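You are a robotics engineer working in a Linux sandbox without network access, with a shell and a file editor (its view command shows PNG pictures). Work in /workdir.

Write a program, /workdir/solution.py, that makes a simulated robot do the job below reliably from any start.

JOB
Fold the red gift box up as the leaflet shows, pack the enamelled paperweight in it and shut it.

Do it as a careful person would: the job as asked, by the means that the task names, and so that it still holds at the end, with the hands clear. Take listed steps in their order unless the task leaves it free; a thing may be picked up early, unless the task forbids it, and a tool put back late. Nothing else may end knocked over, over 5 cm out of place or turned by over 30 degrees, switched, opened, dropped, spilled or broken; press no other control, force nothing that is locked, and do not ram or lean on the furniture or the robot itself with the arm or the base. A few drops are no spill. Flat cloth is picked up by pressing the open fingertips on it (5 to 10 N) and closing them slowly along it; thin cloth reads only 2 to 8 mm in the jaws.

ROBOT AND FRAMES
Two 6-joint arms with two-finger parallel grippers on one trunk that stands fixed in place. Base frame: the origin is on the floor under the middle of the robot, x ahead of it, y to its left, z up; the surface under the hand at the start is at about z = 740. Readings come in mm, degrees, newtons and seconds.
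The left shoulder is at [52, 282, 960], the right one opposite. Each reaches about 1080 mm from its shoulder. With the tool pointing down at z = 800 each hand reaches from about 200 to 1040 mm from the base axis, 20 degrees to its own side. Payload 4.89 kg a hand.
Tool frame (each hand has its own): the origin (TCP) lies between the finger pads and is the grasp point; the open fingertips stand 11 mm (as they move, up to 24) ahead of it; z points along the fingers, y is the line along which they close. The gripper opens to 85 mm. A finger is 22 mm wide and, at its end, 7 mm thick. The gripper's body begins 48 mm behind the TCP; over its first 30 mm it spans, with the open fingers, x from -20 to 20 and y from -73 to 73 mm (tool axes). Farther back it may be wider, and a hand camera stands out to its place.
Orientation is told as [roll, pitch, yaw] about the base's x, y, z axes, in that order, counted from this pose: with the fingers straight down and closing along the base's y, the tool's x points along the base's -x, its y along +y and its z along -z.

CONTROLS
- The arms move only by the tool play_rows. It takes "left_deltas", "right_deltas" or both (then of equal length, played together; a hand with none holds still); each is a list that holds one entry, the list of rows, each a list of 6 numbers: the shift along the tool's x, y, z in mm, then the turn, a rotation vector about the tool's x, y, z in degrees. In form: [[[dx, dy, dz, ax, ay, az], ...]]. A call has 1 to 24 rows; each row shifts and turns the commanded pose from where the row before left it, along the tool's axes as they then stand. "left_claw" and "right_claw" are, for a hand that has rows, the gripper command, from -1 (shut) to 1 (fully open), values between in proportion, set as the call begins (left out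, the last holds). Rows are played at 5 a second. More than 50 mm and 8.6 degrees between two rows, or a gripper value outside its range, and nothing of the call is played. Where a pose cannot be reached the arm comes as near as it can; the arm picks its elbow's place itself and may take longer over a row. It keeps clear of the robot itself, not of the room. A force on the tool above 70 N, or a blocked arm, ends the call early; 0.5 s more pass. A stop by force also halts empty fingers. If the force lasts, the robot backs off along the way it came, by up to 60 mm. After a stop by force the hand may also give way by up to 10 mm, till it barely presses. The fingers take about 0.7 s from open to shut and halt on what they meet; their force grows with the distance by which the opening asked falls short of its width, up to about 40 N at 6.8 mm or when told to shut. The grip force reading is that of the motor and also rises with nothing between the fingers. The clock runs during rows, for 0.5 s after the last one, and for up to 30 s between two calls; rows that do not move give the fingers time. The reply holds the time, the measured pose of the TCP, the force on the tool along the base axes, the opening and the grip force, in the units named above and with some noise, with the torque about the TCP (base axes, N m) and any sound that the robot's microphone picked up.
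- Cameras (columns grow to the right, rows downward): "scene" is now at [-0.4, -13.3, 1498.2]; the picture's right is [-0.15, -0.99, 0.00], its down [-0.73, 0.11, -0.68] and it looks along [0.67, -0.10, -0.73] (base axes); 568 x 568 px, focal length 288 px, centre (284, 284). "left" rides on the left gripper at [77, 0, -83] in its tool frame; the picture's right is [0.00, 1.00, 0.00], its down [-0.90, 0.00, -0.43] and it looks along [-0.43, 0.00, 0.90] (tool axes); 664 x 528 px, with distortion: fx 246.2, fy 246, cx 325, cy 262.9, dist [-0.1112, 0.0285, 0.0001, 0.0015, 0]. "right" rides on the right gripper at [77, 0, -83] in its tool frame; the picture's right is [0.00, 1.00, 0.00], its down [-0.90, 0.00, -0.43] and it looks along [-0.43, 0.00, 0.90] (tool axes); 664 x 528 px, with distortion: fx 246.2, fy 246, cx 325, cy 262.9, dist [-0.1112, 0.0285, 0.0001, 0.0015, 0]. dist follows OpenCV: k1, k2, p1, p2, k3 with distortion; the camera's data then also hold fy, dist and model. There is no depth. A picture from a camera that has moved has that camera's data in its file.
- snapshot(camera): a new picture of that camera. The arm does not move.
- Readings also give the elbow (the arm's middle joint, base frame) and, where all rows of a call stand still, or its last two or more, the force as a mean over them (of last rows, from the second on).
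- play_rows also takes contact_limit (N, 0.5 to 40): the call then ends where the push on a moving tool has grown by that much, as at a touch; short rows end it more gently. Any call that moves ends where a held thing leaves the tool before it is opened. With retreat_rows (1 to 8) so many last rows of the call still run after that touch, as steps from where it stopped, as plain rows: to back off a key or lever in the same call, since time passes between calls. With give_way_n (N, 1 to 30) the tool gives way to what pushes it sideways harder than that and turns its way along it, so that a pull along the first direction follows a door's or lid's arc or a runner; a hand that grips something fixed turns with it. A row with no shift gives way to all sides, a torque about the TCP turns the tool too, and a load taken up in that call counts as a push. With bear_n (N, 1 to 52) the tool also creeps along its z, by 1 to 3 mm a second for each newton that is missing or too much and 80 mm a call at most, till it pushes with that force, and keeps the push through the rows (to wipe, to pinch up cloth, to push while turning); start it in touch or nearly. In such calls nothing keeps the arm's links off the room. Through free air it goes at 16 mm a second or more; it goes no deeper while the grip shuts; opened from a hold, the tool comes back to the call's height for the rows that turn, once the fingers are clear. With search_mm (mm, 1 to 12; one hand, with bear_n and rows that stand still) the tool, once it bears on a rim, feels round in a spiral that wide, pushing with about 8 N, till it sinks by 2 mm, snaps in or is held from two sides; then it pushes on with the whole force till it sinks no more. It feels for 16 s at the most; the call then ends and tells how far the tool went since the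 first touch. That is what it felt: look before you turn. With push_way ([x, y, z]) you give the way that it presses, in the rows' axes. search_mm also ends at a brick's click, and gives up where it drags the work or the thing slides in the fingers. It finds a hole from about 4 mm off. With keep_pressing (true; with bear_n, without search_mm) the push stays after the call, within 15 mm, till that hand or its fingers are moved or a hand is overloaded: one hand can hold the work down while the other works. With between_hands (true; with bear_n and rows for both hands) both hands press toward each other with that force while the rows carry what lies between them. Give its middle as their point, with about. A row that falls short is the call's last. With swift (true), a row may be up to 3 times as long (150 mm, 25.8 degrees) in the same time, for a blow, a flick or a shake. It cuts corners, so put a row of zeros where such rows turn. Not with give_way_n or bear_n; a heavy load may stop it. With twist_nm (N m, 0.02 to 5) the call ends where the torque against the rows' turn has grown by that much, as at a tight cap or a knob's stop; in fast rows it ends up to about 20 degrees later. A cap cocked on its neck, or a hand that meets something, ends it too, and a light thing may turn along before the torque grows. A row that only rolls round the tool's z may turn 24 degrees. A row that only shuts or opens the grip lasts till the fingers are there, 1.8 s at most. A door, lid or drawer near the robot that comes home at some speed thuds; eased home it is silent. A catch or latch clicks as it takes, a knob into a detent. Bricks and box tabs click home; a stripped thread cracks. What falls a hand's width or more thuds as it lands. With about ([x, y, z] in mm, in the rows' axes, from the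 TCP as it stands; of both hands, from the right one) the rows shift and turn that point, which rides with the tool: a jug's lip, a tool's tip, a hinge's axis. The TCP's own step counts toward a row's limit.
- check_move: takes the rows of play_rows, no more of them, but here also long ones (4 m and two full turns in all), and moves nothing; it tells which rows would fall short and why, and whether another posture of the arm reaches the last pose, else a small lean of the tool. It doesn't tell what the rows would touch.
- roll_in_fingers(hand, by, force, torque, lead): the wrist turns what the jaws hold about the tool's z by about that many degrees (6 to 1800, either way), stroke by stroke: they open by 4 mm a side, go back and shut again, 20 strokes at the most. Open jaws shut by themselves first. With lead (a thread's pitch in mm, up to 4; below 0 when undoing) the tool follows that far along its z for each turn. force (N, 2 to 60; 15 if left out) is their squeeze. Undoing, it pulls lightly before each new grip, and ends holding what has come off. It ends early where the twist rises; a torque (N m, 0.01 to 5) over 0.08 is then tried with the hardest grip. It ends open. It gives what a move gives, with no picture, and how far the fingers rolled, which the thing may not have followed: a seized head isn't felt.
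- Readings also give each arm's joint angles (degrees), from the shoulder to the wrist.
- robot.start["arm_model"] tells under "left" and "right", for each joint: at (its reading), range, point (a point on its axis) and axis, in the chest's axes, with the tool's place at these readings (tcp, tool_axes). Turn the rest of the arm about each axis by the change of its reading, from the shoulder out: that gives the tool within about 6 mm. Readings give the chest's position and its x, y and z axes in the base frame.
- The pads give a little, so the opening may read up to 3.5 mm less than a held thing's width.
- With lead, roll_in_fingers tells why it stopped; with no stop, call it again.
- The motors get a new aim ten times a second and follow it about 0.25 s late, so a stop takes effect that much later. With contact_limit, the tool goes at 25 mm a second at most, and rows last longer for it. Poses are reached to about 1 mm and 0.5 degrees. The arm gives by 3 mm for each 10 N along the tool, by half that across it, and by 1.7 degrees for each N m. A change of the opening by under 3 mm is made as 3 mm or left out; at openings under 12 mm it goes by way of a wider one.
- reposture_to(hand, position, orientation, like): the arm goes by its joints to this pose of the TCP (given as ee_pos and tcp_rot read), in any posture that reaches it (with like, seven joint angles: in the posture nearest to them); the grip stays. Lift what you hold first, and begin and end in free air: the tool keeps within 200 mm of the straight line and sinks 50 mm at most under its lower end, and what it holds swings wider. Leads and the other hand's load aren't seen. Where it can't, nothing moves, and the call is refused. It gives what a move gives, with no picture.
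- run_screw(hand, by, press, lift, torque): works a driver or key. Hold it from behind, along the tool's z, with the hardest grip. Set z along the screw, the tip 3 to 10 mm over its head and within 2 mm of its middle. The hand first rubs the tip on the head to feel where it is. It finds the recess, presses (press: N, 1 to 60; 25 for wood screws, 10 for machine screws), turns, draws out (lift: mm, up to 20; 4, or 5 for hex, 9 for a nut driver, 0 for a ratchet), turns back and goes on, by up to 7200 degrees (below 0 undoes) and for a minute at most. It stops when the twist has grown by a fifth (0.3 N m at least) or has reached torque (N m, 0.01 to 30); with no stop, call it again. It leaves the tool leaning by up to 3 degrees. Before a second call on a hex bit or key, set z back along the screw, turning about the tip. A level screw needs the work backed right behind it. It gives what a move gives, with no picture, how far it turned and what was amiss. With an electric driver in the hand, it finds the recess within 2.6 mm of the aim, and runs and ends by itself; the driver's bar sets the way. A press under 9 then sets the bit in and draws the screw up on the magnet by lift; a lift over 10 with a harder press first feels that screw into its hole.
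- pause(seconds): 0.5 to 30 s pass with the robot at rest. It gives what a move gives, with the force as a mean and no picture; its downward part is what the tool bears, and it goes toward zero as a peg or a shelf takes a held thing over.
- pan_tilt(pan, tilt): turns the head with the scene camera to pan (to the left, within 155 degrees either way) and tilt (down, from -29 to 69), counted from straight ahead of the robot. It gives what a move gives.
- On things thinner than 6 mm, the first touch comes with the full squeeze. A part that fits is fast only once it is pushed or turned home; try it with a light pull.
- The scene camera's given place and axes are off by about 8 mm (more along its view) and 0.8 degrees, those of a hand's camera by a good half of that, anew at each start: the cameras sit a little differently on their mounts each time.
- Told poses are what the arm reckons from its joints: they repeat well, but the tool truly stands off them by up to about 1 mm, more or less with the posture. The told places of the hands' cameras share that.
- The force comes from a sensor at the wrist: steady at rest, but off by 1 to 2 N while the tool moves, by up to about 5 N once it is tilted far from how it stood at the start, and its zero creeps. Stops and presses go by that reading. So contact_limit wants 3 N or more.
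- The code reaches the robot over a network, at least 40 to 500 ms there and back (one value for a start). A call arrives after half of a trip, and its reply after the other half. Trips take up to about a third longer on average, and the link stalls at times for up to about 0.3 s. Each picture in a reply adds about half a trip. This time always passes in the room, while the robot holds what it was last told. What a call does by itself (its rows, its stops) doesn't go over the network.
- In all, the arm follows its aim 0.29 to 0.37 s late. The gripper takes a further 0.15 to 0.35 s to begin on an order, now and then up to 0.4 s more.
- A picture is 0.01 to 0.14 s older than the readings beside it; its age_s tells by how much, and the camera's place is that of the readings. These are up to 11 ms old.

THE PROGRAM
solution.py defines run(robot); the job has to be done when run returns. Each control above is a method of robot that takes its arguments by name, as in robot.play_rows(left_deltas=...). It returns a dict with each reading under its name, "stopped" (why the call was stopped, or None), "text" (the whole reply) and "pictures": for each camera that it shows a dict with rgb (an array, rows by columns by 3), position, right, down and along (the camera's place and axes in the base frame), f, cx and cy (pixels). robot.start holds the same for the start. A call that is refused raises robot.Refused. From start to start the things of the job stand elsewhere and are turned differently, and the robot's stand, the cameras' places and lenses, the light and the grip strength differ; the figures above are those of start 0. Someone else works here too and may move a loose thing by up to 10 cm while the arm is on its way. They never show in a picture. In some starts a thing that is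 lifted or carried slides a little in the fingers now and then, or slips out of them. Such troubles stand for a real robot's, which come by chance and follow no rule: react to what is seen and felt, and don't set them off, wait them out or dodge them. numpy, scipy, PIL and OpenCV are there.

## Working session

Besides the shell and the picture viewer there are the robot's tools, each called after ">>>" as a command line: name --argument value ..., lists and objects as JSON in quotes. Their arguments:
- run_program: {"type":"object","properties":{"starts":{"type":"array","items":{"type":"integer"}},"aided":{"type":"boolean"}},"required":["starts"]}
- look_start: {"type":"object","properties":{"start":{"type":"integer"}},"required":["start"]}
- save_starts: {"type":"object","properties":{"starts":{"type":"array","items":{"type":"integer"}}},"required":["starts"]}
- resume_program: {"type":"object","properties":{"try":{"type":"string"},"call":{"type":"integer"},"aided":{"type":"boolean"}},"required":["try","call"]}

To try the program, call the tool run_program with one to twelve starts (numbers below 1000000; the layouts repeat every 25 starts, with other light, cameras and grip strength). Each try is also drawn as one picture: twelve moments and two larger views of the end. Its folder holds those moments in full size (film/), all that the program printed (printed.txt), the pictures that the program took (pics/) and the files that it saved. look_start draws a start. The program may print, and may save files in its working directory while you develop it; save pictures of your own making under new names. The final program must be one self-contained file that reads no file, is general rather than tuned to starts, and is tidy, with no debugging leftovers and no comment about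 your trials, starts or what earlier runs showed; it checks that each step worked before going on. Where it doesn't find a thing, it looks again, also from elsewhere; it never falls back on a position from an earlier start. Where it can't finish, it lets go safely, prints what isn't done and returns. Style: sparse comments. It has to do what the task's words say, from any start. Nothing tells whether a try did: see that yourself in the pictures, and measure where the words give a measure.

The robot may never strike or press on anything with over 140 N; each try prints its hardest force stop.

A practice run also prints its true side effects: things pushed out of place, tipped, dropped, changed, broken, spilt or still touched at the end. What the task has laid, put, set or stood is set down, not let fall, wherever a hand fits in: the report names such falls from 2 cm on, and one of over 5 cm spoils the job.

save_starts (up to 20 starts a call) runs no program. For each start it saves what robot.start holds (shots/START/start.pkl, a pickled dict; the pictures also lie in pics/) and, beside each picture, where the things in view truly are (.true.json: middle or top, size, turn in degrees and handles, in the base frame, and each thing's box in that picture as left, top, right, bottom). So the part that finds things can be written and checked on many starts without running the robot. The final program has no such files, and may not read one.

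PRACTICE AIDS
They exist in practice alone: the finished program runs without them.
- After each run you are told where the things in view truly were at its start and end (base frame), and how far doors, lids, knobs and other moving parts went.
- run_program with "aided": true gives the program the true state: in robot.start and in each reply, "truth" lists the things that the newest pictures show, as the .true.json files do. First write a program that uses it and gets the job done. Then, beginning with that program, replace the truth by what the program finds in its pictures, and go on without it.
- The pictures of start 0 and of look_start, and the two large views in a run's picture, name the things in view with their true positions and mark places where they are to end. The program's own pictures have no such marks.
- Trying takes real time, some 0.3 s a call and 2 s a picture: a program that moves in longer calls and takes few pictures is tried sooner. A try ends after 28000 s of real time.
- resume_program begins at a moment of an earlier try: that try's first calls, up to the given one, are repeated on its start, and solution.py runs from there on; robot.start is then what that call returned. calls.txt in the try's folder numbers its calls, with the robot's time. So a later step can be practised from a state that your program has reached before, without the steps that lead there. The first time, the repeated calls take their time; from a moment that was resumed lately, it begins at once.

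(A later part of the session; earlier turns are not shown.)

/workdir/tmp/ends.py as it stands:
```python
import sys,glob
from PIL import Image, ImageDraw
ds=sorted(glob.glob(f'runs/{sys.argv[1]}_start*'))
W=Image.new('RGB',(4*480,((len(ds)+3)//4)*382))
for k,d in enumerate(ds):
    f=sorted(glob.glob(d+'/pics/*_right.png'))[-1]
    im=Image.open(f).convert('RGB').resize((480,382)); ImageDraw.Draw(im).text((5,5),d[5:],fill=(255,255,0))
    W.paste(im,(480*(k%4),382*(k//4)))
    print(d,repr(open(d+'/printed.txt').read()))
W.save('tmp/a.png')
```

>>> run_program --starts '[75,76,77,78,79,80,81,82,83,84,85,86]'

```text
start 75: the program ran to its end; ended at 861 s after 443 calls; force stops 0; side effects: none; picture: runs/088_start75/film.png
truly, at the start (base frame, mm): red gift box middle [761.0, 145.0, 741.0], turned -38.0 degrees; enamelled paperweight middle [756.0, -298.0, 751.0], turned 126.0 degrees; red gift box inside top [762.0, 146.0, 743.0], turned -38.0 degrees; red gift box left front ear middle [622.0, 151.0, 741.0], turned to -0.0 degrees (shut 90.0, open 0.0); red gift box left side middle [671.0, 214.0, 741.0], turned to 0.0 degrees (shut 90.0, open 0.0); red gift box left back ear middle [719.0, 275.0, 741.0], turned to 0.0 degrees (shut 90.0, open 0.0); red gift box wall top middle [698.0, 63.0, 741.0], turned to -0.0 degrees (shut 90.0, open 0.0); red gift box inner wall middle [683.0, 44.0, 741.0], turned to -0.0 degrees (shut 90.0, open 0.0); red gift box front wall middle [713.0, 83.0, 741.0], turned to -0.0 degrees (shut 90.0, open 0.0); red gift box left lid wing middle [773.0, 329.0, 741.0], turned to 0.0 degrees (shut 90.0, open 0.0); red gift box back wall middle [808.0, 207.0, 741.0], turned to -0.0 degrees (shut 90.0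, open 0.0); red gift box right front ear middle [801.0, 12.0, 741.0], turned to -0.0 degrees (shut 90.0, open 0.0)
truly, at the end (base frame, mm): red gift box middle [673.0, 72.0, 741.0], turned 0.0 degrees; enamelled paperweight middle [673.0, 73.0, 754.0], turned -179.0 degrees; red gift box inside top [673.0, 74.0, 743.0], turned 0.0 degrees; red gift box left back ear middle [606.0, 126.0, 763.0], turned to 89.3 degrees (shut 90.0, open 0.0); red gift box left lid wing middle [587.0, 76.0, 770.0], turned to 90.3 degrees (shut 90.0, open 0.0); red gift box left side middle [582.0, 72.0, 763.0], turned to 89.7 degrees (shut 90.0, open 0.0); red gift box back wall middle [673.0, 130.0, 763.0], turned to 86.9 degrees (shut 90.0, open 0.0)
truly, parts that move: red gift box left front ear turns from 90 (shut) to 0 (open) degrees: -0 at the start, -27.9 to 159.8 on the way, 89.5 at the end; red gift box left side turns from 90 (shut) to 0 (open) degrees: 0 at the start, 0 to 146.5 on the way, 89.7 at the end; red gift box left back ear turns from 90 (shut) to 0 (open) degrees: 0 at the start, -27.9 to 156.1 on the way, 89.3 at the end; red gift box wall top turns from 90 (shut) to 0 (open) degrees: -0 at the start, -0.5 to 97.7 on the way, 81.6 at the end; red gift box inner wall turns from 90 (shut) to 0 (open) degrees: -0 at the start, -0.9 to 106.8 on the way, 97.4 at the end; red gift box front wall turns from 90 (shut) to 0 (open) degrees: -0 at the start, -0 to 90.7 on the way, 89.4 at the end; red gift box left lid wing turns from 90 (shut) to 0 (open) degrees: 0 at the start, 0 to 159.1 on the way, 90.3 at the end; red gift box back wall turns from 90 (shut) to 0 (open) degrees: -0 at the start, -0.2 to 91.1 on the way, 86.9 at the end

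start 76: the program ran to its end; ended at 900 s after 444 calls; force stops 0; side effects: none; picture: runs/088_start76/film.png
truly, at the start (base frame, mm): red gift box middle [696.0, 65.0, 741.0], turned 149.0 degrees; enamelled paperweight middle [751.0, -250.0, 751.0], turned -161.0 degrees; red gift box inside top [695.0, 64.0, 743.0], turned 149.0 degrees; red gift box right front ear middle [641.0, 192.0, 741.0], turned to -0.0 degrees (shut 90.0, open 0.0); red gift box right side middle [599.0, 124.0, 741.0], turned to 0.0 degrees (shut 90.0, open 0.0); red gift box front wall middle [736.0, 132.0, 741.0], turned to -0.0 degrees (shut 90.0, open 0.0); red gift box wall top middle [749.0, 154.0, 741.0], turned to -0.0 degrees (shut 90.0, open 0.0); red gift box inner wall middle [762.0, 174.0, 741.0], turned to -0.0 degrees (shut 90.0, open 0.0); red gift box right back ear middle [559.0, 57.0, 741.0], turned to 0.0 degrees (shut 90.0, open 0.0); red gift box back wall middle [655.0, -2.0, 741.0], turned to -0.0 degrees (shut 90.0, open 0.0); red gift box right lid wing middle [529.0, -13.0, 741.0], turned to 0.0 degrees (shut 90.0, open 0.0); red gift box left lid wing middle [704.0, -119.0, 741.0], turned to 0.0 degrees (shut 90.0, open 0.0); red gift box lid flap middle [582.0, -123.0, 741.0], turned to 0.0 degrees (shut 90.0, open 0.0); red gift box left front ear middle [834.0, 76.0, 741.0], turned to -0.0 degrees (shut 90.0, open 0.0); red gift box left side middle [793.0, 7.0, 741.0], turned to 0.0 degrees (shut 90.0, open 0.0); red gift box lid middle [618.0, -64.0, 741.0], turned to -0.0 degrees (shut 90.0, open 0.0)
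truly, at the end (base frame, mm): red gift box middle [686.0, 48.0, 741.0], turned -2.0 degrees; enamelled paperweight middle [685.0, 47.0, 754.0], turned 180.0 degrees; red gift box inside top [686.0, 49.0, 743.0], turned -2.0 degrees; red gift box left back ear middle [620.0, 103.0, 763.0], turned to 89.3 degrees (shut 90.0, open 0.0)
truly, parts that move: red gift box right front ear turns from 90 (shut) to 0 (open) degrees: -0 at the start, -27.9 to 154.9 on the way, 89.5 at the end; red gift box right side turns from 90 (shut) to 0 (open) degrees: 0 at the start, 0 to 146.3 on the way, 89 at the end; red gift box front wall turns from 90 (shut) to 0 (open) degrees: -0 at the start, -0 to 90.8 on the way, 89.4 at the end; red gift box wall top turns from 90 (shut) to 0 (open) degrees: -0 at the start, -0.5 to 98.5 on the way, 82.2 at the end; red gift box inner wall turns from 90 (shut) to 0 (open) degrees: -0 at the start, -0.7 to 108.7 on the way, 96.7 at the end; red gift box right back ear turns from 90 (shut) to 0 (open) degrees: 0 at the start, -27.9 to 157.4 on the way, 89.4 at the end; red gift box back wall turns from 90 (shut) to 0 (open) degrees: -0 at the start, -0.1 to 91.3 on the way, 87 at the end; red gift box right lid wing turns from 90 (shut) to 0 (open) degrees: 0 at the start, -0.4 to 160.1 on the way, 90.9 at the end

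start 77: the program ran to its end; ended at 881 s after 453 calls; force stops 0; side effects: none; picture: runs/088_start77/film.png
truly, at the start (base frame, mm): red gift box middle [793.0, 82.0, 741.0], turned -27.0 degrees; enamelled paperweight middle [833.0, -206.0, 751.0], turned 18.0 degrees; red gift box inside top [794.0, 83.0, 743.0], turned -27.0 degrees; red gift box left lid wing middle [770.0, 265.0, 741.0], turned to 0.0 degrees (shut 90.0, open 0.0); red gift box left back ear middle [727.0, 202.0, 741.0], turned to 0.0 degrees (shut 90.0, open 0.0); red gift box lid flap middle [891.0, 278.0, 741.0], turned to 0.0 degrees (shut 90.0, open 0.0); red gift box left side middle [692.0, 133.0, 741.0], turned to 0.0 degrees (shut 90.0, open 0.0); red gift box inner wall middle [736.0, -32.0, 741.0], turned to -0.0 degrees (shut 90.0, open 0.0); red gift box lid middle [861.0, 217.0, 741.0], turned to -0.0 degrees (shut 90.0, open 0.0); red gift box back wall middle [828.0, 152.0, 741.0], turned to -0.0 degrees (shut 90.0, open 0.0); red gift box wall top middle [747.0, -10.0, 741.0], turned to -0.0 degrees (shut 90.0, open 0.0); red gift box right front ear middle [858.0, -40.0, 741.0], turned to -0.0 degrees (shut 90.0, open 0.0); red gift box front wall middle [758.0, 12.0, 741.0], turned to -0.0 degrees (shut 90.0, open 0.0)
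truly, at the end (base frame, mm): red gift box middle [698.0, 79.0, 741.0], turned -9.0 degrees; enamelled paperweight middle [700.0, 79.0, 754.0], turned -8.0 degrees; red gift box inside top [699.0, 81.0, 743.0], turned -9.0 degrees; red gift box left back ear middle [640.0, 143.0, 763.0], turned to 89.3 degrees (shut 90.0, open 0.0); red gift box left lid wing middle [614.0, 97.0, 770.0], turned to 92.2 degrees (shut 90.0, open 0.0); red gift box left side middle [608.0, 93.0, 763.0], turned to 89.9 degrees (shut 90.0, open 0.0)
truly, parts that move: red gift box left lid wing turns from 90 (shut) to 0 (open) degrees: 0 at the start, -0.3 to 158.4 on the way, 92.2 at the end; red gift box left back ear turns from 90 (shut) to 0 (open) degrees: 0 at the start, -32.3 to 156.9 on the way, 89.3 at the end; red gift box lid flap turns from 90 (shut) to 0 (open) degrees: 0 at the start, -7.2 to 102.2 on the way, 87.1 at the end; red gift box left side turns from 90 (shut) to 0 (open) degrees: 0 at the start, 0 to 147.5 on the way, 89.9 at the end; red gift box inner wall turns from 90 (shut) to 0 (open) degrees: -0 at the start, -0.7 to 109.8 on the way, 96.2 at the end; red gift box lid turns from 90 (shut) to 0 (open) degrees: -0 at the start, -4.4 to 92.2 on the way, 92.2 at the end; red gift box back wall turns from 90 (shut) to 0 (open) degrees: -0 at the start, -0.1 to 91.1 on the way, 87 at the end; red gift box wall top turns from 90 (shut) to 0 (open) degrees: -0 at the start, -0.6 to 98.5 on the way, 82.8 at the end

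start 78: the program ran to its end; ended at 864 s after 481 calls; force stops 0; side effects: none; picture: runs/088_start78/film.png
truly, at the start (base frame, mm): red gift box middle [755.0, -94.0, 741.0], turned 10.0 degrees; enamelled paperweight middle [799.0, -370.0, 751.0], turned -147.0 degrees; red gift box inside top [755.0, -93.0, 743.0], turned 10.0 degrees; red gift box left lid wing middle [628.0, 40.0, 741.0], turned to 0.0 degrees (shut 90.0, open 0.0); red gift box lid flap middle [717.0, 122.0, 741.0], turned to 0.0 degrees (shut 90.0, open 0.0); red gift box lid middle [729.0, 55.0, 741.0], turned to -0.0 degrees (shut 90.0, open 0.0); red gift box left back ear middle [630.0, -37.0, 741.0], turned to 0.0 degrees (shut 90.0, open 0.0); red gift box back wall middle [741.0, -17.0, 741.0], turned to -0.0 degrees (shut 90.0, open 0.0); red gift box right lid wing middle [830.0, 75.0, 741.0], turned to 0.0 degrees (shut 90.0, open 0.0); red gift box left front ear middle [657.0, -193.0, 741.0], turned to -0.0 degrees (shut 90.0, open 0.0); red gift box left side middle [643.0, -114.0, 741.0], turned to 0.0 degrees (shut 90.0, open 0.0); red gift box right back ear middle [853.0, 1.0, 741.0], turned to 0.0 degrees (shut 90.0, open 0.0); red gift box inner wall middle [777.0, -220.0, 741.0], turned to -0.0 degrees (shut 90.0, open 0.0); red gift box wall top middle [772.0, -196.0, 741.0], turned to -0.0 degrees (shut 90.0, open 0.0); red gift box front wall middle [768.0, -172.0, 741.0], turned to -0.0 degrees (shut 90.0, open 0.0)
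truly, at the end (base frame, mm): red gift box middle [681.0, -31.0, 741.0], turned 4.0 degrees; enamelled paperweight middle [682.0, -32.0, 754.0], turned -175.0 degrees; red gift box left front ear middle [621.0, -88.0, 763.0], turned to 89.5 degrees (shut 90.0, open 0.0)
truly, parts that move: red gift box left lid wing turns from 90 (shut) to 0 (open) degrees: 0 at the start, -0.1 to 162.4 on the way, 93.2 at the end; red gift box lid flap turns from 90 (shut) to 0 (open) degrees: 0 at the start, -7.6 to 102.5 on the way, 87.2 at the end; red gift box lid turns from 90 (shut) to 0 (open) degrees: -0 at the start, -4 to 92 on the way, 92 at the end; red gift box left back ear turns from 90 (shut) to 0 (open) degrees: 0 at the start, -27.9 to 156.6 on the way, 89.3 at the end; red gift box back wall turns from 90 (shut) to 0 (open) degrees: -0 at the start, -0.1 to 91.1 on the way, 86.9 at the end; red gift box right lid wing turns from 90 (shut) to 0 (open) degrees: 0 at the start, -0.1 to 151.3 on the way, 87.2 at the end; red gift box left front ear turns from 90 (shut) to 0 (open) degrees: -0 at the start, -27.9 to 156.3 on the way, 89.5 at the end; red gift box left side turns from 90 (shut) to 0 (open) degrees: 0 at the start, 0 to 146.4 on the way, 89.9 at the end

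start 79: the program ran to its end; ended at 758 s after 439 calls; force stops 0; side effects: none; picture: runs/088_start79/film.png
truly, at the start (base frame, mm): red gift box middle [720.0, 63.0, 741.0], turned -113.0 degrees; enamelled paperweight middle [793.0, -244.0, 751.0], turned -22.0 degrees; red gift box inside top [722.0, 63.0, 743.0], turned -113.0 degrees; red gift box inner wall middle [603.0, 113.0, 741.0], turned to 0.0 degrees (shut 90.0, open 0.0); red gift box wall top middle [625.0, 103.0, 741.0], turned to -0.0 degrees (shut 90.0, open 0.0); red gift box left front ear middle [690.0, 199.0, 741.0], turned to -0.0 degrees (shut 90.0, open 0.0); red gift box front wall middle [648.0, 94.0, 741.0], turned to -0.0 degrees (shut 90.0, open 0.0); red gift box left side middle [764.0, 168.0, 741.0], turned to 0.0 degrees (shut 90.0, open 0.0); red gift box right front ear middle [602.0, -10.0, 741.0], turned to -0.0 degrees (shut 90.0, open 0.0); red gift box right side middle [676.0, -41.0, 741.0], turned to 0.0 degrees (shut 90.0, open 0.0); red gift box left back ear middle [835.0, 137.0, 741.0], turned to 0.0 degrees (shut 90.0, open 0.0); red gift box right back ear middle [748.0, -71.0, 741.0], turned to 0.0 degrees (shut 90.0, open 0.0); red gift box back wall middle [792.0, 33.0, 741.0], turned to -0.0 degrees (shut 90.0, open 0.0)
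truly, at the end (base frame, mm): red gift box middle [694.0, 36.0, 741.0], turned -1.0 degrees; enamelled paperweight middle [695.0, 36.0, 754.0], turned 0.0 degrees; red gift box inside top [694.0, 38.0, 743.0], turned -1.0 degrees; red gift box left back ear middle [628.0, 92.0, 763.0], turned to 89.3 degrees (shut 90.0, open 0.0)
truly, parts that move: red gift box inner wall turns from 90 (shut) to 0 (open) degrees: 0 at the start, -0.9 to 109.3 on the way, 97.5 at the end; red gift box wall top turns from 90 (shut) to 0 (open) degrees: -0 at the start, -0.5 to 98.6 on the way, 81.5 at the end; red gift box left front ear turns from 90 (shut) to 0 (open) degrees: -0 at the start, -34.1 to 154 on the way, 89.5 at the end; red gift box front wall turns from 90 (shut) to 0 (open) degrees: -0 at the start, -0 to 90.7 on the way, 89.4 at the end; red gift box left side turns from 90 (shut) to 0 (open) degrees: 0 at the start, 0 to 147.9 on the way, 89.8 at the end; red gift box right front ear turns from 90 (shut) to 0 (open) degrees: -0 at the start, -27.9 to 155.2 on the way, 89.5 at the end; red gift box right side turns from 90 (shut) to 0 (open) degrees: 0 at the start, 0 to 146.5 on the way, 88.9 at the end; red gift box left back ear turns from 90 (shut) to 0 (open) degrees: 0 at the start, -34.1 to 159.5 on the way, 89.3 at the end

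start 80: the program ran to its end; ended at 857 s after 452 calls; force stops 0; side effects: none; picture: runs/088_start80/film.png
truly, at the start (base frame, mm): red gift box middle [743.0, 22.0, 741.0], turned -176.0 degrees; enamelled paperweight middle [786.0, -326.0, 751.0], turned 62.0 degrees; red gift box inside top [743.0, 21.0, 743.0], turned -176.0 degrees; red gift box inner wall middle [735.0, 150.0, 741.0], turned to -0.0 degrees (shut 90.0, open 0.0); red gift box wall top middle [736.0, 125.0, 741.0], turned to -0.0 degrees (shut 90.0, open 0.0); red gift box front wall middle [738.0, 100.0, 741.0], turned to -0.0 degrees (shut 90.0, open 0.0); red gift box right front ear middle [625.0, 95.0, 741.0], turned to -0.0 degrees (shut 90.0, open 0.0); red gift box left front ear middle [851.0, 110.0, 741.0], turned to -0.0 degrees (shut 90.0, open 0.0); red gift box right side middle [630.0, 15.0, 741.0], turned to 0.0 degrees (shut 90.0, open 0.0); red gift box left side middle [856.0, 30.0, 741.0], turned to 0.0 degrees (shut 90.0, open 0.0); red gift box lid flap middle [758.0, -197.0, 741.0], turned to 0.0 degrees (shut 90.0, open 0.0); red gift box back wall middle [748.0, -56.0, 741.0], turned to -0.0 degrees (shut 90.0, open 0.0); red gift box right lid wing middle [651.0, -138.0, 741.0], turned to 0.0 degrees (shut 90.0, open 0.0); red gift box right back ear middle [636.0, -63.0, 741.0], turned to 0.0 degrees (shut 90.0, open 0.0); red gift box left back ear middle [861.0, -48.0, 741.0], turned to 0.0 degrees (shut 90.0, open 0.0); red gift box lid middle [753.0, -129.0, 741.0], turned to -0.0 degrees (shut 90.0, open 0.0)
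truly, at the end (base frame, mm): red gift box middle [701.0, 21.0, 741.0], turned -3.0 degrees; enamelled paperweight middle [700.0, 22.0, 754.0], turned -2.0 degrees; red gift box inside top [701.0, 23.0, 743.0], turned -3.0 degrees
truly, parts that move: red gift box inner wall turns from 90 (shut) to 0 (open) degrees: -0 at the start, -0.8 to 108.6 on the way, 97.5 at the end; red gift box wall top turns from 90 (shut) to 0 (open) degrees: -0 at the start, -0.6 to 98.4 on the way, 81.4 at the end; red gift box front wall turns from 90 (shut) to 0 (open) degrees: -0 at the start, -0.1 to 90.6 on the way, 89.4 at the end; red gift box right front ear turns from 90 (shut) to 0 (open) degrees: -0 at the start, -28.7 to 155.7 on the way, 89.5 at the end; red gift box left front ear turns from 90 (shut) to 0 (open) degrees: -0 at the start, -23.8 to 158.2 on the way, 89.5 at the end; red gift box right side turns from 90 (shut) to 0 (open) degrees: 0 at the start, 0 to 146.7 on the way, 89 at the end; red gift box left side turns from 90 (shut) to 0 (open) degrees: 0 at the start, -0.4 to 144.5 on the way, 89.8 at the end; red gift box lid flap turns from 90 (shut) to 0 (open) degrees: 0 at the start, -4.7 to 102.1 on the way, 87.1 at the end

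start 81: the program ran to its end; ended at 787 s after 452 calls; force stops 0; side effects: none; picture: runs/088_start81/film.png
truly, at the start (base frame, mm): red gift box middle [777.0, 45.0, 741.0], turned 8.0 degrees; enamelled paperweight middle [779.0, -185.0, 751.0], turned 49.0 degrees; red gift box inside top [776.0, 47.0, 743.0], turned 8.0 degrees; red gift box left lid wing middle [653.0, 183.0, 741.0], turned to 0.0 degrees (shut 90.0, open 0.0); red gift box lid flap middle [745.0, 263.0, 741.0], turned to 0.0 degrees (shut 90.0, open 0.0); red gift box left back ear middle [654.0, 106.0, 741.0], turned to 0.0 degrees (shut 90.0, open 0.0); red gift box lid middle [755.0, 195.0, 741.0], turned to -0.0 degrees (shut 90.0, open 0.0); red gift box back wall middle [765.0, 123.0, 741.0], turned to -0.0 degrees (shut 90.0, open 0.0); red gift box left side middle [665.0, 29.0, 741.0], turned to 0.0 degrees (shut 90.0, open 0.0); red gift box right lid wing middle [856.0, 212.0, 741.0], turned to 0.0 degrees (shut 90.0, open 0.0); red gift box right back ear middle [877.0, 138.0, 741.0], turned to 0.0 degrees (shut 90.0, open 0.0); red gift box left front ear middle [676.0, -51.0, 741.0], turned to -0.0 degrees (shut 90.0, open 0.0); red gift box inner wall middle [795.0, -81.0, 741.0], turned to -0.0 degrees (shut 90.0, open 0.0); red gift box front wall middle [788.0, -32.0, 741.0], turned to -0.0 degrees (shut 90.0, open 0.0); red gift box right side middle [889.0, 62.0, 741.0], turned to 0.0 degrees (shut 90.0, open 0.0); red gift box wall top middle [791.0, -57.0, 741.0], turned to -0.0 degrees (shut 90.0, open 0.0)
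truly, at the end (base frame, mm): red gift box middle [682.0, 49.0, 741.0], turned -2.0 degrees; enamelled paperweight middle [682.0, 50.0, 754.0], turned -2.0 degrees; red gift box inside top [682.0, 51.0, 743.0], turned -2.0 degrees; red gift box left back ear middle [617.0, 106.0, 763.0], turned to 89.3 degrees (shut 90.0, open 0.0)
truly, parts that move: red gift box left lid wing turns from 90 (shut) to 0 (open) degrees: 0 at the start, -0.1 to 159.6 on the way, 91.5 at the end; red gift box lid flap turns from 90 (shut) to 0 (open) degrees: 0 at the start, -3.5 to 104.6 on the way, 87.1 at the end; red gift box left back ear turns from 90 (shut) to 0 (open) degrees: 0 at the start, -27.8 to 157 on the way, 89.3 at the end; red gift box lid turns from 90 (shut) to 0 (open) degrees: -0 at the start, -0.8 to 92.2 on the way, 92.2 at the end; red gift box back wall turns from 90 (shut) to 0 (open) degrees: -0 at the start, -0.1 to 91.4 on the way, 87 at the end; red gift box left side turns from 90 (shut) to 0 (open) degrees: 0 at the start, 0 to 146 on the way, 89.7 at the end; red gift box right lid wing turns from 90 (shut) to 0 (open) degrees: 0 at the start, 0 to 166.3 on the way, 96.1 at the end; red gift box right back ear turns from 90 (shut) to 0 (open) degrees: 0 at the start, -27.9 to 156.4 on the way, 89.3 at the end

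start 82: the program ran to its end; ended at 768 s after 445 calls; force stops 0; side effects: none; picture: runs/088_start82/film.png
truly, at the start (base frame, mm): red gift box middle [831.0, 141.0, 741.0], turned 7.0 degrees; enamelled paperweight middle [805.0, -237.0, 751.0], turned 108.0 degrees; red gift box inside top [830.0, 142.0, 743.0], turned 7.0 degrees; red gift box left lid wing middle [710.0, 281.0, 741.0], turned to 0.0 degrees (shut 90.0, open 0.0); red gift box left back ear middle [709.0, 204.0, 741.0], turned to 0.0 degrees (shut 90.0, open 0.0); red gift box left side middle [718.0, 127.0, 741.0], turned to 0.0 degrees (shut 90.0, open 0.0); red gift box left front ear middle [728.0, 47.0, 741.0], turned to -0.0 degrees (shut 90.0, open 0.0); red gift box lid middle [812.0, 291.0, 741.0], turned to -0.0 degrees (shut 90.0, open 0.0); red gift box lid flap middle [804.0, 359.0, 741.0], turned to 0.0 degrees (shut 90.0, open 0.0); red gift box back wall middle [821.0, 218.0, 741.0], turned to -0.0 degrees (shut 90.0, open 0.0); red gift box inner wall middle [846.0, 14.0, 741.0], turned to -0.0 degrees (shut 90.0, open 0.0)
truly, at the end (base frame, mm): red gift box middle [696.0, 78.0, 741.0], turned -12.0 degrees; enamelled paperweight middle [697.0, 76.0, 754.0], turned 168.0 degrees; red gift box inside top [697.0, 79.0, 743.0], turned -12.0 degrees; red gift box left back ear middle [642.0, 144.0, 763.0], turned to 89.3 degrees (shut 90.0, open 0.0); red gift box left lid wing middle [613.0, 101.0, 770.0], turned to 93.7 degrees (shut 90.0, open 0.0); red gift box left side middle [607.0, 97.0, 763.0], turned to 90.0 degrees (shut 90.0, open 0.0)
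truly, parts that move: red gift box left lid wing turns from 90 (shut) to 0 (open) degrees: 0 at the start, 0 to 162 on the way, 93.7 at the end; red gift box left back ear turns from 90 (shut) to 0 (open) degrees: 0 at the start, -26.5 to 156.2 on the way, 89.3 at the end; red gift box left side turns from 90 (shut) to 0 (open) degrees: 0 at the start, 0 to 145.5 on the way, 90 at the end; red gift box left front ear turns from 90 (shut) to 0 (open) degrees: -0 at the start, -26.5 to 158.2 on the way, 89.5 at the end; red gift box lid turns from 90 (shut) to 0 (open) degrees: -0 at the start, -3.1 to 92.3 on the way, 92.3 at the end; red gift box lid flap turns from 90 (shut) to 0 (open) degrees: 0 at the start, -4.7 to 103 on the way, 87 at the end; red gift box back wall turns from 90 (shut) to 0 (open) degrees: -0 at the start, -0.1 to 91.5 on the way, 87 at the end; red gift box inner wall turns from 90 (shut) to 0 (open) degrees: -0 at the start, -1 to 108.7 on the way, 96.7 at the end

start 83: the program ran to its end; ended at 834 s after 463 calls; force stops 0; side effects: none; picture: runs/088_start83/film.png
truly, at the start (base frame, mm): red gift box middle [830.0, 138.0, 741.0], turned -15.0 degrees; enamelled paperweight middle [792.0, -258.0, 751.0], turned 105.0 degrees; red gift box inside top [831.0, 140.0, 743.0], turned -15.0 degrees; red gift box left side middle [721.0, 168.0, 741.0], turned to 0.0 degrees (shut 90.0, open 0.0); red gift box left front ear middle [700.0, 90.0, 741.0], turned to -0.0 degrees (shut 90.0, open 0.0); red gift box left back ear middle [741.0, 242.0, 741.0], turned to 0.0 degrees (shut 90.0, open 0.0); red gift box left lid wing middle [771.0, 313.0, 741.0], turned to 0.0 degrees (shut 90.0, open 0.0);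 red gift box front wall middle [810.0, 63.0, 741.0], turned to -0.0 degrees (shut 90.0, open 0.0); red gift box wall top middle [804.0, 39.0, 741.0], turned to -0.0 degrees (shut 90.0, open 0.0); red gift box back wall middle [850.0, 214.0, 741.0], turned to -0.0 degrees (shut 90.0, open 0.0); red gift box inner wall middle [797.0, 15.0, 741.0], turned to -0.0 degrees (shut 90.0, open 0.0); red gift box lid middle [869.0, 285.0, 741.0], turned to -0.0 degrees (shut 90.0, open 0.0)
truly, at the end (base frame, mm): red gift box middle [698.0, 52.0, 741.0], turned -9.0 degrees; enamelled paperweight middle [698.0, 50.0, 754.0], turned 172.0 degrees; red gift box inside top [698.0, 53.0, 743.0], turned -9.0 degrees; red gift box left back ear middle [640.0, 115.0, 763.0], turned to 89.3 degrees (shut 90.0, open 0.0)
truly, parts that move: red gift box left side turns from 90 (shut) to 0 (open) degrees: 0 at the start, 0 to 145.1 on the way, 89.9 at the end; red gift box left front ear turns from 90 (shut) to 0 (open) degrees: -0 at the start, -25.5 to 156.2 on the way, 89.5 at the end; red gift box left back ear turns from 90 (shut) to 0 (open) degrees: 0 at the start, -25.5 to 156.8 on the way, 89.3 at the end; red gift box left lid wing turns from 90 (shut) to 0 (open) degrees: 0 at the start, -0.8 to 160.4 on the way, 93 at the end; red gift box front wall turns from 90 (shut) to 0 (open) degrees: -0 at the start, -0.2 to 90.7 on the way, 89.4 at the end; red gift box wall top turns from 90 (shut) to 0 (open) degrees: -0 at the start, -0.6 to 98.5 on the way, 81.7 at the end; red gift box back wall turns from 90 (shut) to 0 (open) degrees: -0 at the start, -0.1 to 90.8 on the way, 87 at the end; red gift box inner wall turns from 90 (shut) to 0 (open) degrees: -0 at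 the start, -0.8 to 108.7 on the way, 97.2 at the end

start 84: the program ran to its end; ended at 866 s after 464 calls; force stops 0; side effects: none; picture: runs/088_start84/film.png
truly, at the start (base frame, mm): red gift box middle [791.0, 108.0, 741.0], turned 44.0 degrees; enamelled paperweight middle [971.0, -43.0, 751.0], turned -44.0 degrees; red gift box inside top [790.0, 109.0, 743.0], turned 44.0 degrees; red gift box lid flap middle [640.0, 267.0, 741.0], turned to 0.0 degrees (shut 90.0, open 0.0); red gift box left lid wing middle [611.0, 148.0, 741.0], turned to 0.0 degrees (shut 90.0, open 0.0); red gift box lid middle [687.0, 217.0, 741.0], turned to -0.0 degrees (shut 90.0, open 0.0); red gift box left front ear middle [765.0, -28.0, 741.0], turned to -0.0 degrees (shut 90.0, open 0.0); red gift box left side middle [709.0, 30.0, 741.0], turned to 0.0 degrees (shut 90.0, open 0.0); red gift box right lid wing middle [759.0, 290.0, 741.0], turned to 0.0 degrees (shut 90.0, open 0.0); red gift box back wall middle [737.0, 164.0, 741.0], turned to -0.0 degrees (shut 90.0, open 0.0); red gift box left back ear middle [656.0, 86.0, 741.0], turned to 0.0 degrees (shut 90.0, open 0.0); red gift box right back ear middle [819.0, 242.0, 741.0], turned to 0.0 degrees (shut 90.0, open 0.0); red gift box inner wall middle [879.0, 15.0, 741.0], turned to -0.0 degrees (shut 90.0, open 0.0); red gift box wall top middle [862.0, 33.0, 741.0], turned to -0.0 degrees (shut 90.0, open 0.0); red gift box front wall middle [845.0, 51.0, 741.0], turned to -0.0 degrees (shut 90.0, open 0.0)
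truly, at the end (base frame, mm): red gift box middle [580.0, 263.0, 741.0], turned -8.0 degrees; enamelled paperweight middle [576.0, 263.0, 754.0], turned 173.0 degrees; red gift box inside top [580.0, 265.0, 743.0], turned -8.0 degrees; red gift box left lid wing middle [495.0, 280.0, 770.0], turned to 94.7 degrees (shut 90.0, open 0.0); red gift box left back ear middle [520.0, 326.0, 763.0], turned to 89.3 degrees (shut 90.0, open 0.0); red gift box left side middle [489.0, 276.0, 763.0], turned to 89.9 degrees (shut 90.0, open 0.0); red gift box lid middle [581.0, 271.0, 785.0], turned to 91.9 degrees (shut 90.0, open 0.0); red gift box back wall middle [587.0, 321.0, 763.0], turned to 87.0 degrees (shut 90.0, open 0.0); red gift box left front ear middle [508.0, 219.0, 763.0], turned to 89.5 degrees (shut 90.0, open 0.0); red gift box wall top middle [572.0, 210.0, 785.0], turned to 84.3 degrees (shut 90.0, open 0.0); red gift box lid flap middle [573.0, 219.0, 769.0], turned to 87.4 degrees (shut 90.0, open 0.0); red gift box inner wall middle [573.0, 214.0, 764.0], turned to 94.7 degrees (shut 90.0, open 0.0); red gift box front wall middle [572.0, 207.0, 763.0], turned to 89.3 degrees (shut 90.0, open 0.0); red gift box right back ear middle [653.0, 307.0, 763.0], turned to 89.3 degrees (shut 90.0, open 0.0); red gift box right lid wing middle [666.0, 256.0, 770.0], turned to 92.0 degrees (shut 90.0, open 0.0); red gift box right side middle [670.0, 251.0, 763.0], turned to 89.6 degrees (shut 90.0, open 0.0)
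truly, parts that move: red gift box lid flap turns from 90 (shut) to 0 (open) degrees: 0 at the start, -2.3 to 100.9 on the way, 87.4 at the end; red gift box left lid wing turns from 90 (shut) to 0 (open) degrees: 0 at the start, 0 to 163.7 on the way, 94.7 at the end; red gift box lid turns from 90 (shut) to 0 (open) degrees: -0 at the start, -3.1 to 91.9 on the way, 91.9 at the end; red gift box left front ear turns from 90 (shut) to 0 (open) degrees: -0 at the start, -38.7 to 155.7 on the way, 89.5 at the end; red gift box left side turns from 90 (shut) to 0 (open) degrees: 0 at the start, 0 to 149 on the way, 89.9 at the end; red gift box right lid wing turns from 90 (shut) to 0 (open) degrees: 0 at the start, 0 to 160.2 on the way, 92 at the end; red gift box back wall turns from 90 (shut) to 0 (open) degrees: -0 at the start, -0.5 to 90.6 on the way, 87 at the end; red gift box left back ear turns from 90 (shut) to 0 (open) degrees: 0 at the start, -38.6 to 156.4 on the way, 89.3 at the end

start 85: the program ran to its end; ended at 904 s after 447 calls; force stops 0; side effects: none; picture: runs/088_start85/film.png
truly, at the start (base frame, mm): red gift box middle [796.0, 23.0, 741.0], turned -21.0 degrees; enamelled paperweight middle [780.0, -273.0, 751.0], turned 131.0 degrees; red gift box inside top [797.0, 25.0, 743.0], turned -21.0 degrees; red gift box left lid wing middle [757.0, 204.0, 741.0], turned to 0.0 degrees (shut 90.0, open 0.0); red gift box left back ear middle [719.0, 137.0, 741.0], turned to 0.0 degrees (shut 90.0, open 0.0); red gift box inner wall middle [750.0, -96.0, 741.0], turned to -0.0 degrees (shut 90.0, open 0.0); red gift box left side middle [691.0, 64.0, 741.0], turned to 0.0 degrees (shut 90.0, open 0.0);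 red gift box wall top middle [759.0, -73.0, 741.0], turned to -0.0 degrees (shut 90.0, open 0.0); red gift box lid middle [851.0, 164.0, 741.0], turned to -0.0 degrees (shut 90.0, open 0.0); red gift box lid flap middle [876.0, 228.0, 741.0], turned to 0.0 degrees (shut 90.0, open 0.0); red gift box front wall middle [768.0, -50.0, 741.0], turned to -0.0 degrees (shut 90.0, open 0.0); red gift box back wall middle [825.0, 96.0, 741.0], turned to -0.0 degrees (shut 90.0, open 0.0); red gift box left front ear middle [662.0, -11.0, 741.0], turned to -0.0 degrees (shut 90.0, open 0.0); red gift box right front ear middle [872.0, -93.0, 741.0], turned to -0.0 degrees (shut 90.0, open 0.0)
truly, at the end (base frame, mm): red gift box middle [683.0, 29.0, 741.0], turned -2.0 degrees; enamelled paperweight middle [682.0, 29.0, 754.0], turned 179.0 degrees; red gift box inside top [683.0, 31.0, 743.0], turned -2.0 degrees; red gift box left back ear middle [618.0, 84.0, 763.0], turned to 89.3 degrees (shut 90.0, open 0.0)
truly, parts that move: red gift box left lid wing turns from 90 (shut) to 0 (open) degrees: 0 at the start, -1.1 to 161 on the way, 94.1 at the end; red gift box left back ear turns from 90 (shut) to 0 (open) degrees: 0 at the start, -37.1 to 155.1 on the way, 89.3 at the end; red gift box inner wall turns from 90 (shut) to 0 (open) degrees: -0 at the start, -1 to 108.9 on the way, 95.9 at the end; red gift box left side turns from 90 (shut) to 0 (open) degrees: 0 at the start, 0 to 148.6 on the way, 89.8 at the end; red gift box wall top turns from 90 (shut) to 0 (open) degrees: -0 at the start, -0.6 to 98.5 on the way, 83.1 at the end; red gift box lid turns from 90 (shut) to 0 (open) degrees: -0 at the start, -1.7 to 91.8 on the way, 91.8 at the end; red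 gift box lid flap turns from 90 (shut) to 0 (open) degrees: 0 at the start, -9.3 to 100.9 on the way, 87.4 at the end; red gift box front wall turns from 90 (shut) to 0 (open) degrees: -0 at the start, -0 to 90.7 on the way, 89.3 at the end

start 86: the program ran to its end; ended at 744 s after 440 calls; force stops 0; side effects: none; picture: runs/088_start86/film.png
truly, at the start (base frame, mm): red gift box middle [495.0, 101.0, 741.0], turned -11.0 degrees; enamelled paperweight middle [499.0, -238.0, 751.0], turned 11.0 degrees; red gift box inside top [496.0, 102.0, 743.0], turned -11.0 degrees; red gift box right back ear middle [621.0, 156.0, 741.0], turned to 0.0 degrees (shut 90.0, open 0.0); red gift box right lid wing middle [624.0, 233.0, 741.0], turned to 0.0 degrees (shut 90.0, open 0.0); red gift box back wall middle [510.0, 178.0, 741.0], turned to -0.0 degrees (shut 90.0, open 0.0); red gift box lid middle [523.0, 249.0, 741.0], turned to -0.0 degrees (shut 90.0, open 0.0); red gift box right side middle [607.0, 80.0, 741.0], turned to 0.0 degrees (shut 90.0, open 0.0); red gift box lid flap middle [536.0, 317.0, 741.0], turned to 0.0 degrees (shut 90.0, open 0.0); red gift box right front ear middle [592.0, 1.0, 741.0], turned to -0.0 degrees (shut 90.0, open 0.0); red gift box front wall middle [481.0, 24.0, 741.0], turned to -0.0 degrees (shut 90.0, open 0.0); red gift box left lid wing middle [423.0, 271.0, 741.0], turned to 0.0 degrees (shut 90.0, open 0.0); red gift box left back ear middle [399.0, 198.0, 741.0], turned to 0.0 degrees (shut 90.0, open 0.0); red gift box wall top middle [476.0, -1.0, 741.0], turned to -0.0 degrees (shut 90.0, open 0.0); red gift box left side middle [384.0, 122.0, 741.0], turned to 0.0 degrees (shut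 90.0, open 0.0); red gift box inner wall middle [472.0, -25.0, 741.0], turned to -0.0 degrees (shut 90.0, open 0.0)
truly, at the end (base frame, mm): red gift box middle [498.0, 98.0, 741.0], turned -12.0 degrees; enamelled paperweight middle [498.0, 97.0, 754.0], turned -11.0 degrees; red gift box inside top [498.0, 100.0, 743.0], turned -12.0 degrees; red gift box left back ear middle [443.0, 164.0, 763.0], turned to 89.5 degrees (shut 90.0, open 0.0); red gift box back wall middle [510.0, 155.0, 763.0], turned to 87.0 degrees (shut 90.0, open 0.0); red gift box left lid wing middle [414.0, 120.0, 769.0], turned to 91.4 degrees (shut 90.0, open 0.0); red gift box lid middle [500.0, 105.0, 784.0], turned to 92.9 degrees (shut 90.0, open 0.0); red gift box left side middle [408.0, 117.0, 763.0], turned to 89.1 degrees (shut 90.0, open 0.0); red gift box right back ear middle [575.0, 137.0, 763.0], turned to 89.3 degrees (shut 90.0, open 0.0); red gift box wall top middle [487.0, 46.0, 785.0], turned to 82.2 degrees (shut 90.0, open 0.0); red gift box left front ear middle [424.0, 59.0, 763.0], turned to 89.5 degrees (shut 90.0, open 0.0); red gift box lid flap middle [489.0, 54.0, 767.0], turned to 86.5 degrees (shut 90.0, open 0.0); red gift box right lid wing middle [583.0, 85.0, 769.0], turned to 95.9 degrees (shut 90.0, open 0.0); red gift box inner wall middle [488.0, 50.0, 764.0], turned to 96.8 degrees (shut 90.0, open 0.0); red gift box right side middle [588.0, 80.0, 763.0], turned to 89.4 degrees (shut 90.0, open 0.0); red gift box front wall middle [486.0, 43.0, 763.0], turned to 89.4 degrees (shut 90.0, open 0.0)
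truly, parts that move: red gift box right back ear turns from 90 (shut) to 0 (open) degrees: 0 at the start, -27.3 to 158.1 on the way, 89.3 at the end; red gift box right lid wing turns from 90 (shut) to 0 (open) degrees: 0 at the start, 0 to 166.3 on the way, 95.9 at the end; red gift box back wall turns from 90 (shut) to 0 (open) degrees: -0 at the start, -0.1 to 91.4 on the way, 87 at the end; red gift box lid turns from 90 (shut) to 0 (open) degrees: -0 at the start, -2.8 to 92.9 on the way, 92.9 at the end; red gift box right side turns from 90 (shut) to 0 (open) degrees: 0 at the start, 0 to 145.8 on the way, 89.4 at the end; red gift box lid flap turns from 90 (shut) to 0 (open) degrees: 0 at the start, -4.8 to 107.3 on the way, 86.5 at the end; red gift box right front ear turns from 90 (shut) to 0 (open) degrees: -0 at the start, -27.3 to 158.6 on the way, 89.5 at the end; red gift box front wall turns from 90 (shut) to 0 (open) degrees: -0 at the start, -0.2 to 90.7 on the way, 89.4 at the end
```

```bash
cd /workdir && python3 tmp/ends.py 088
```

```text
runs/088_start75 ''
runs/088_start76 ''
runs/088_start77 ''
runs/088_start78 ''
runs/088_start79 ''
runs/088_start80 ''
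runs/088_start81 ''
runs/088_start82 ''
runs/088_start83 ''
runs/088_start84 ''
runs/088_start85 ''
runs/088_start86 ''
```

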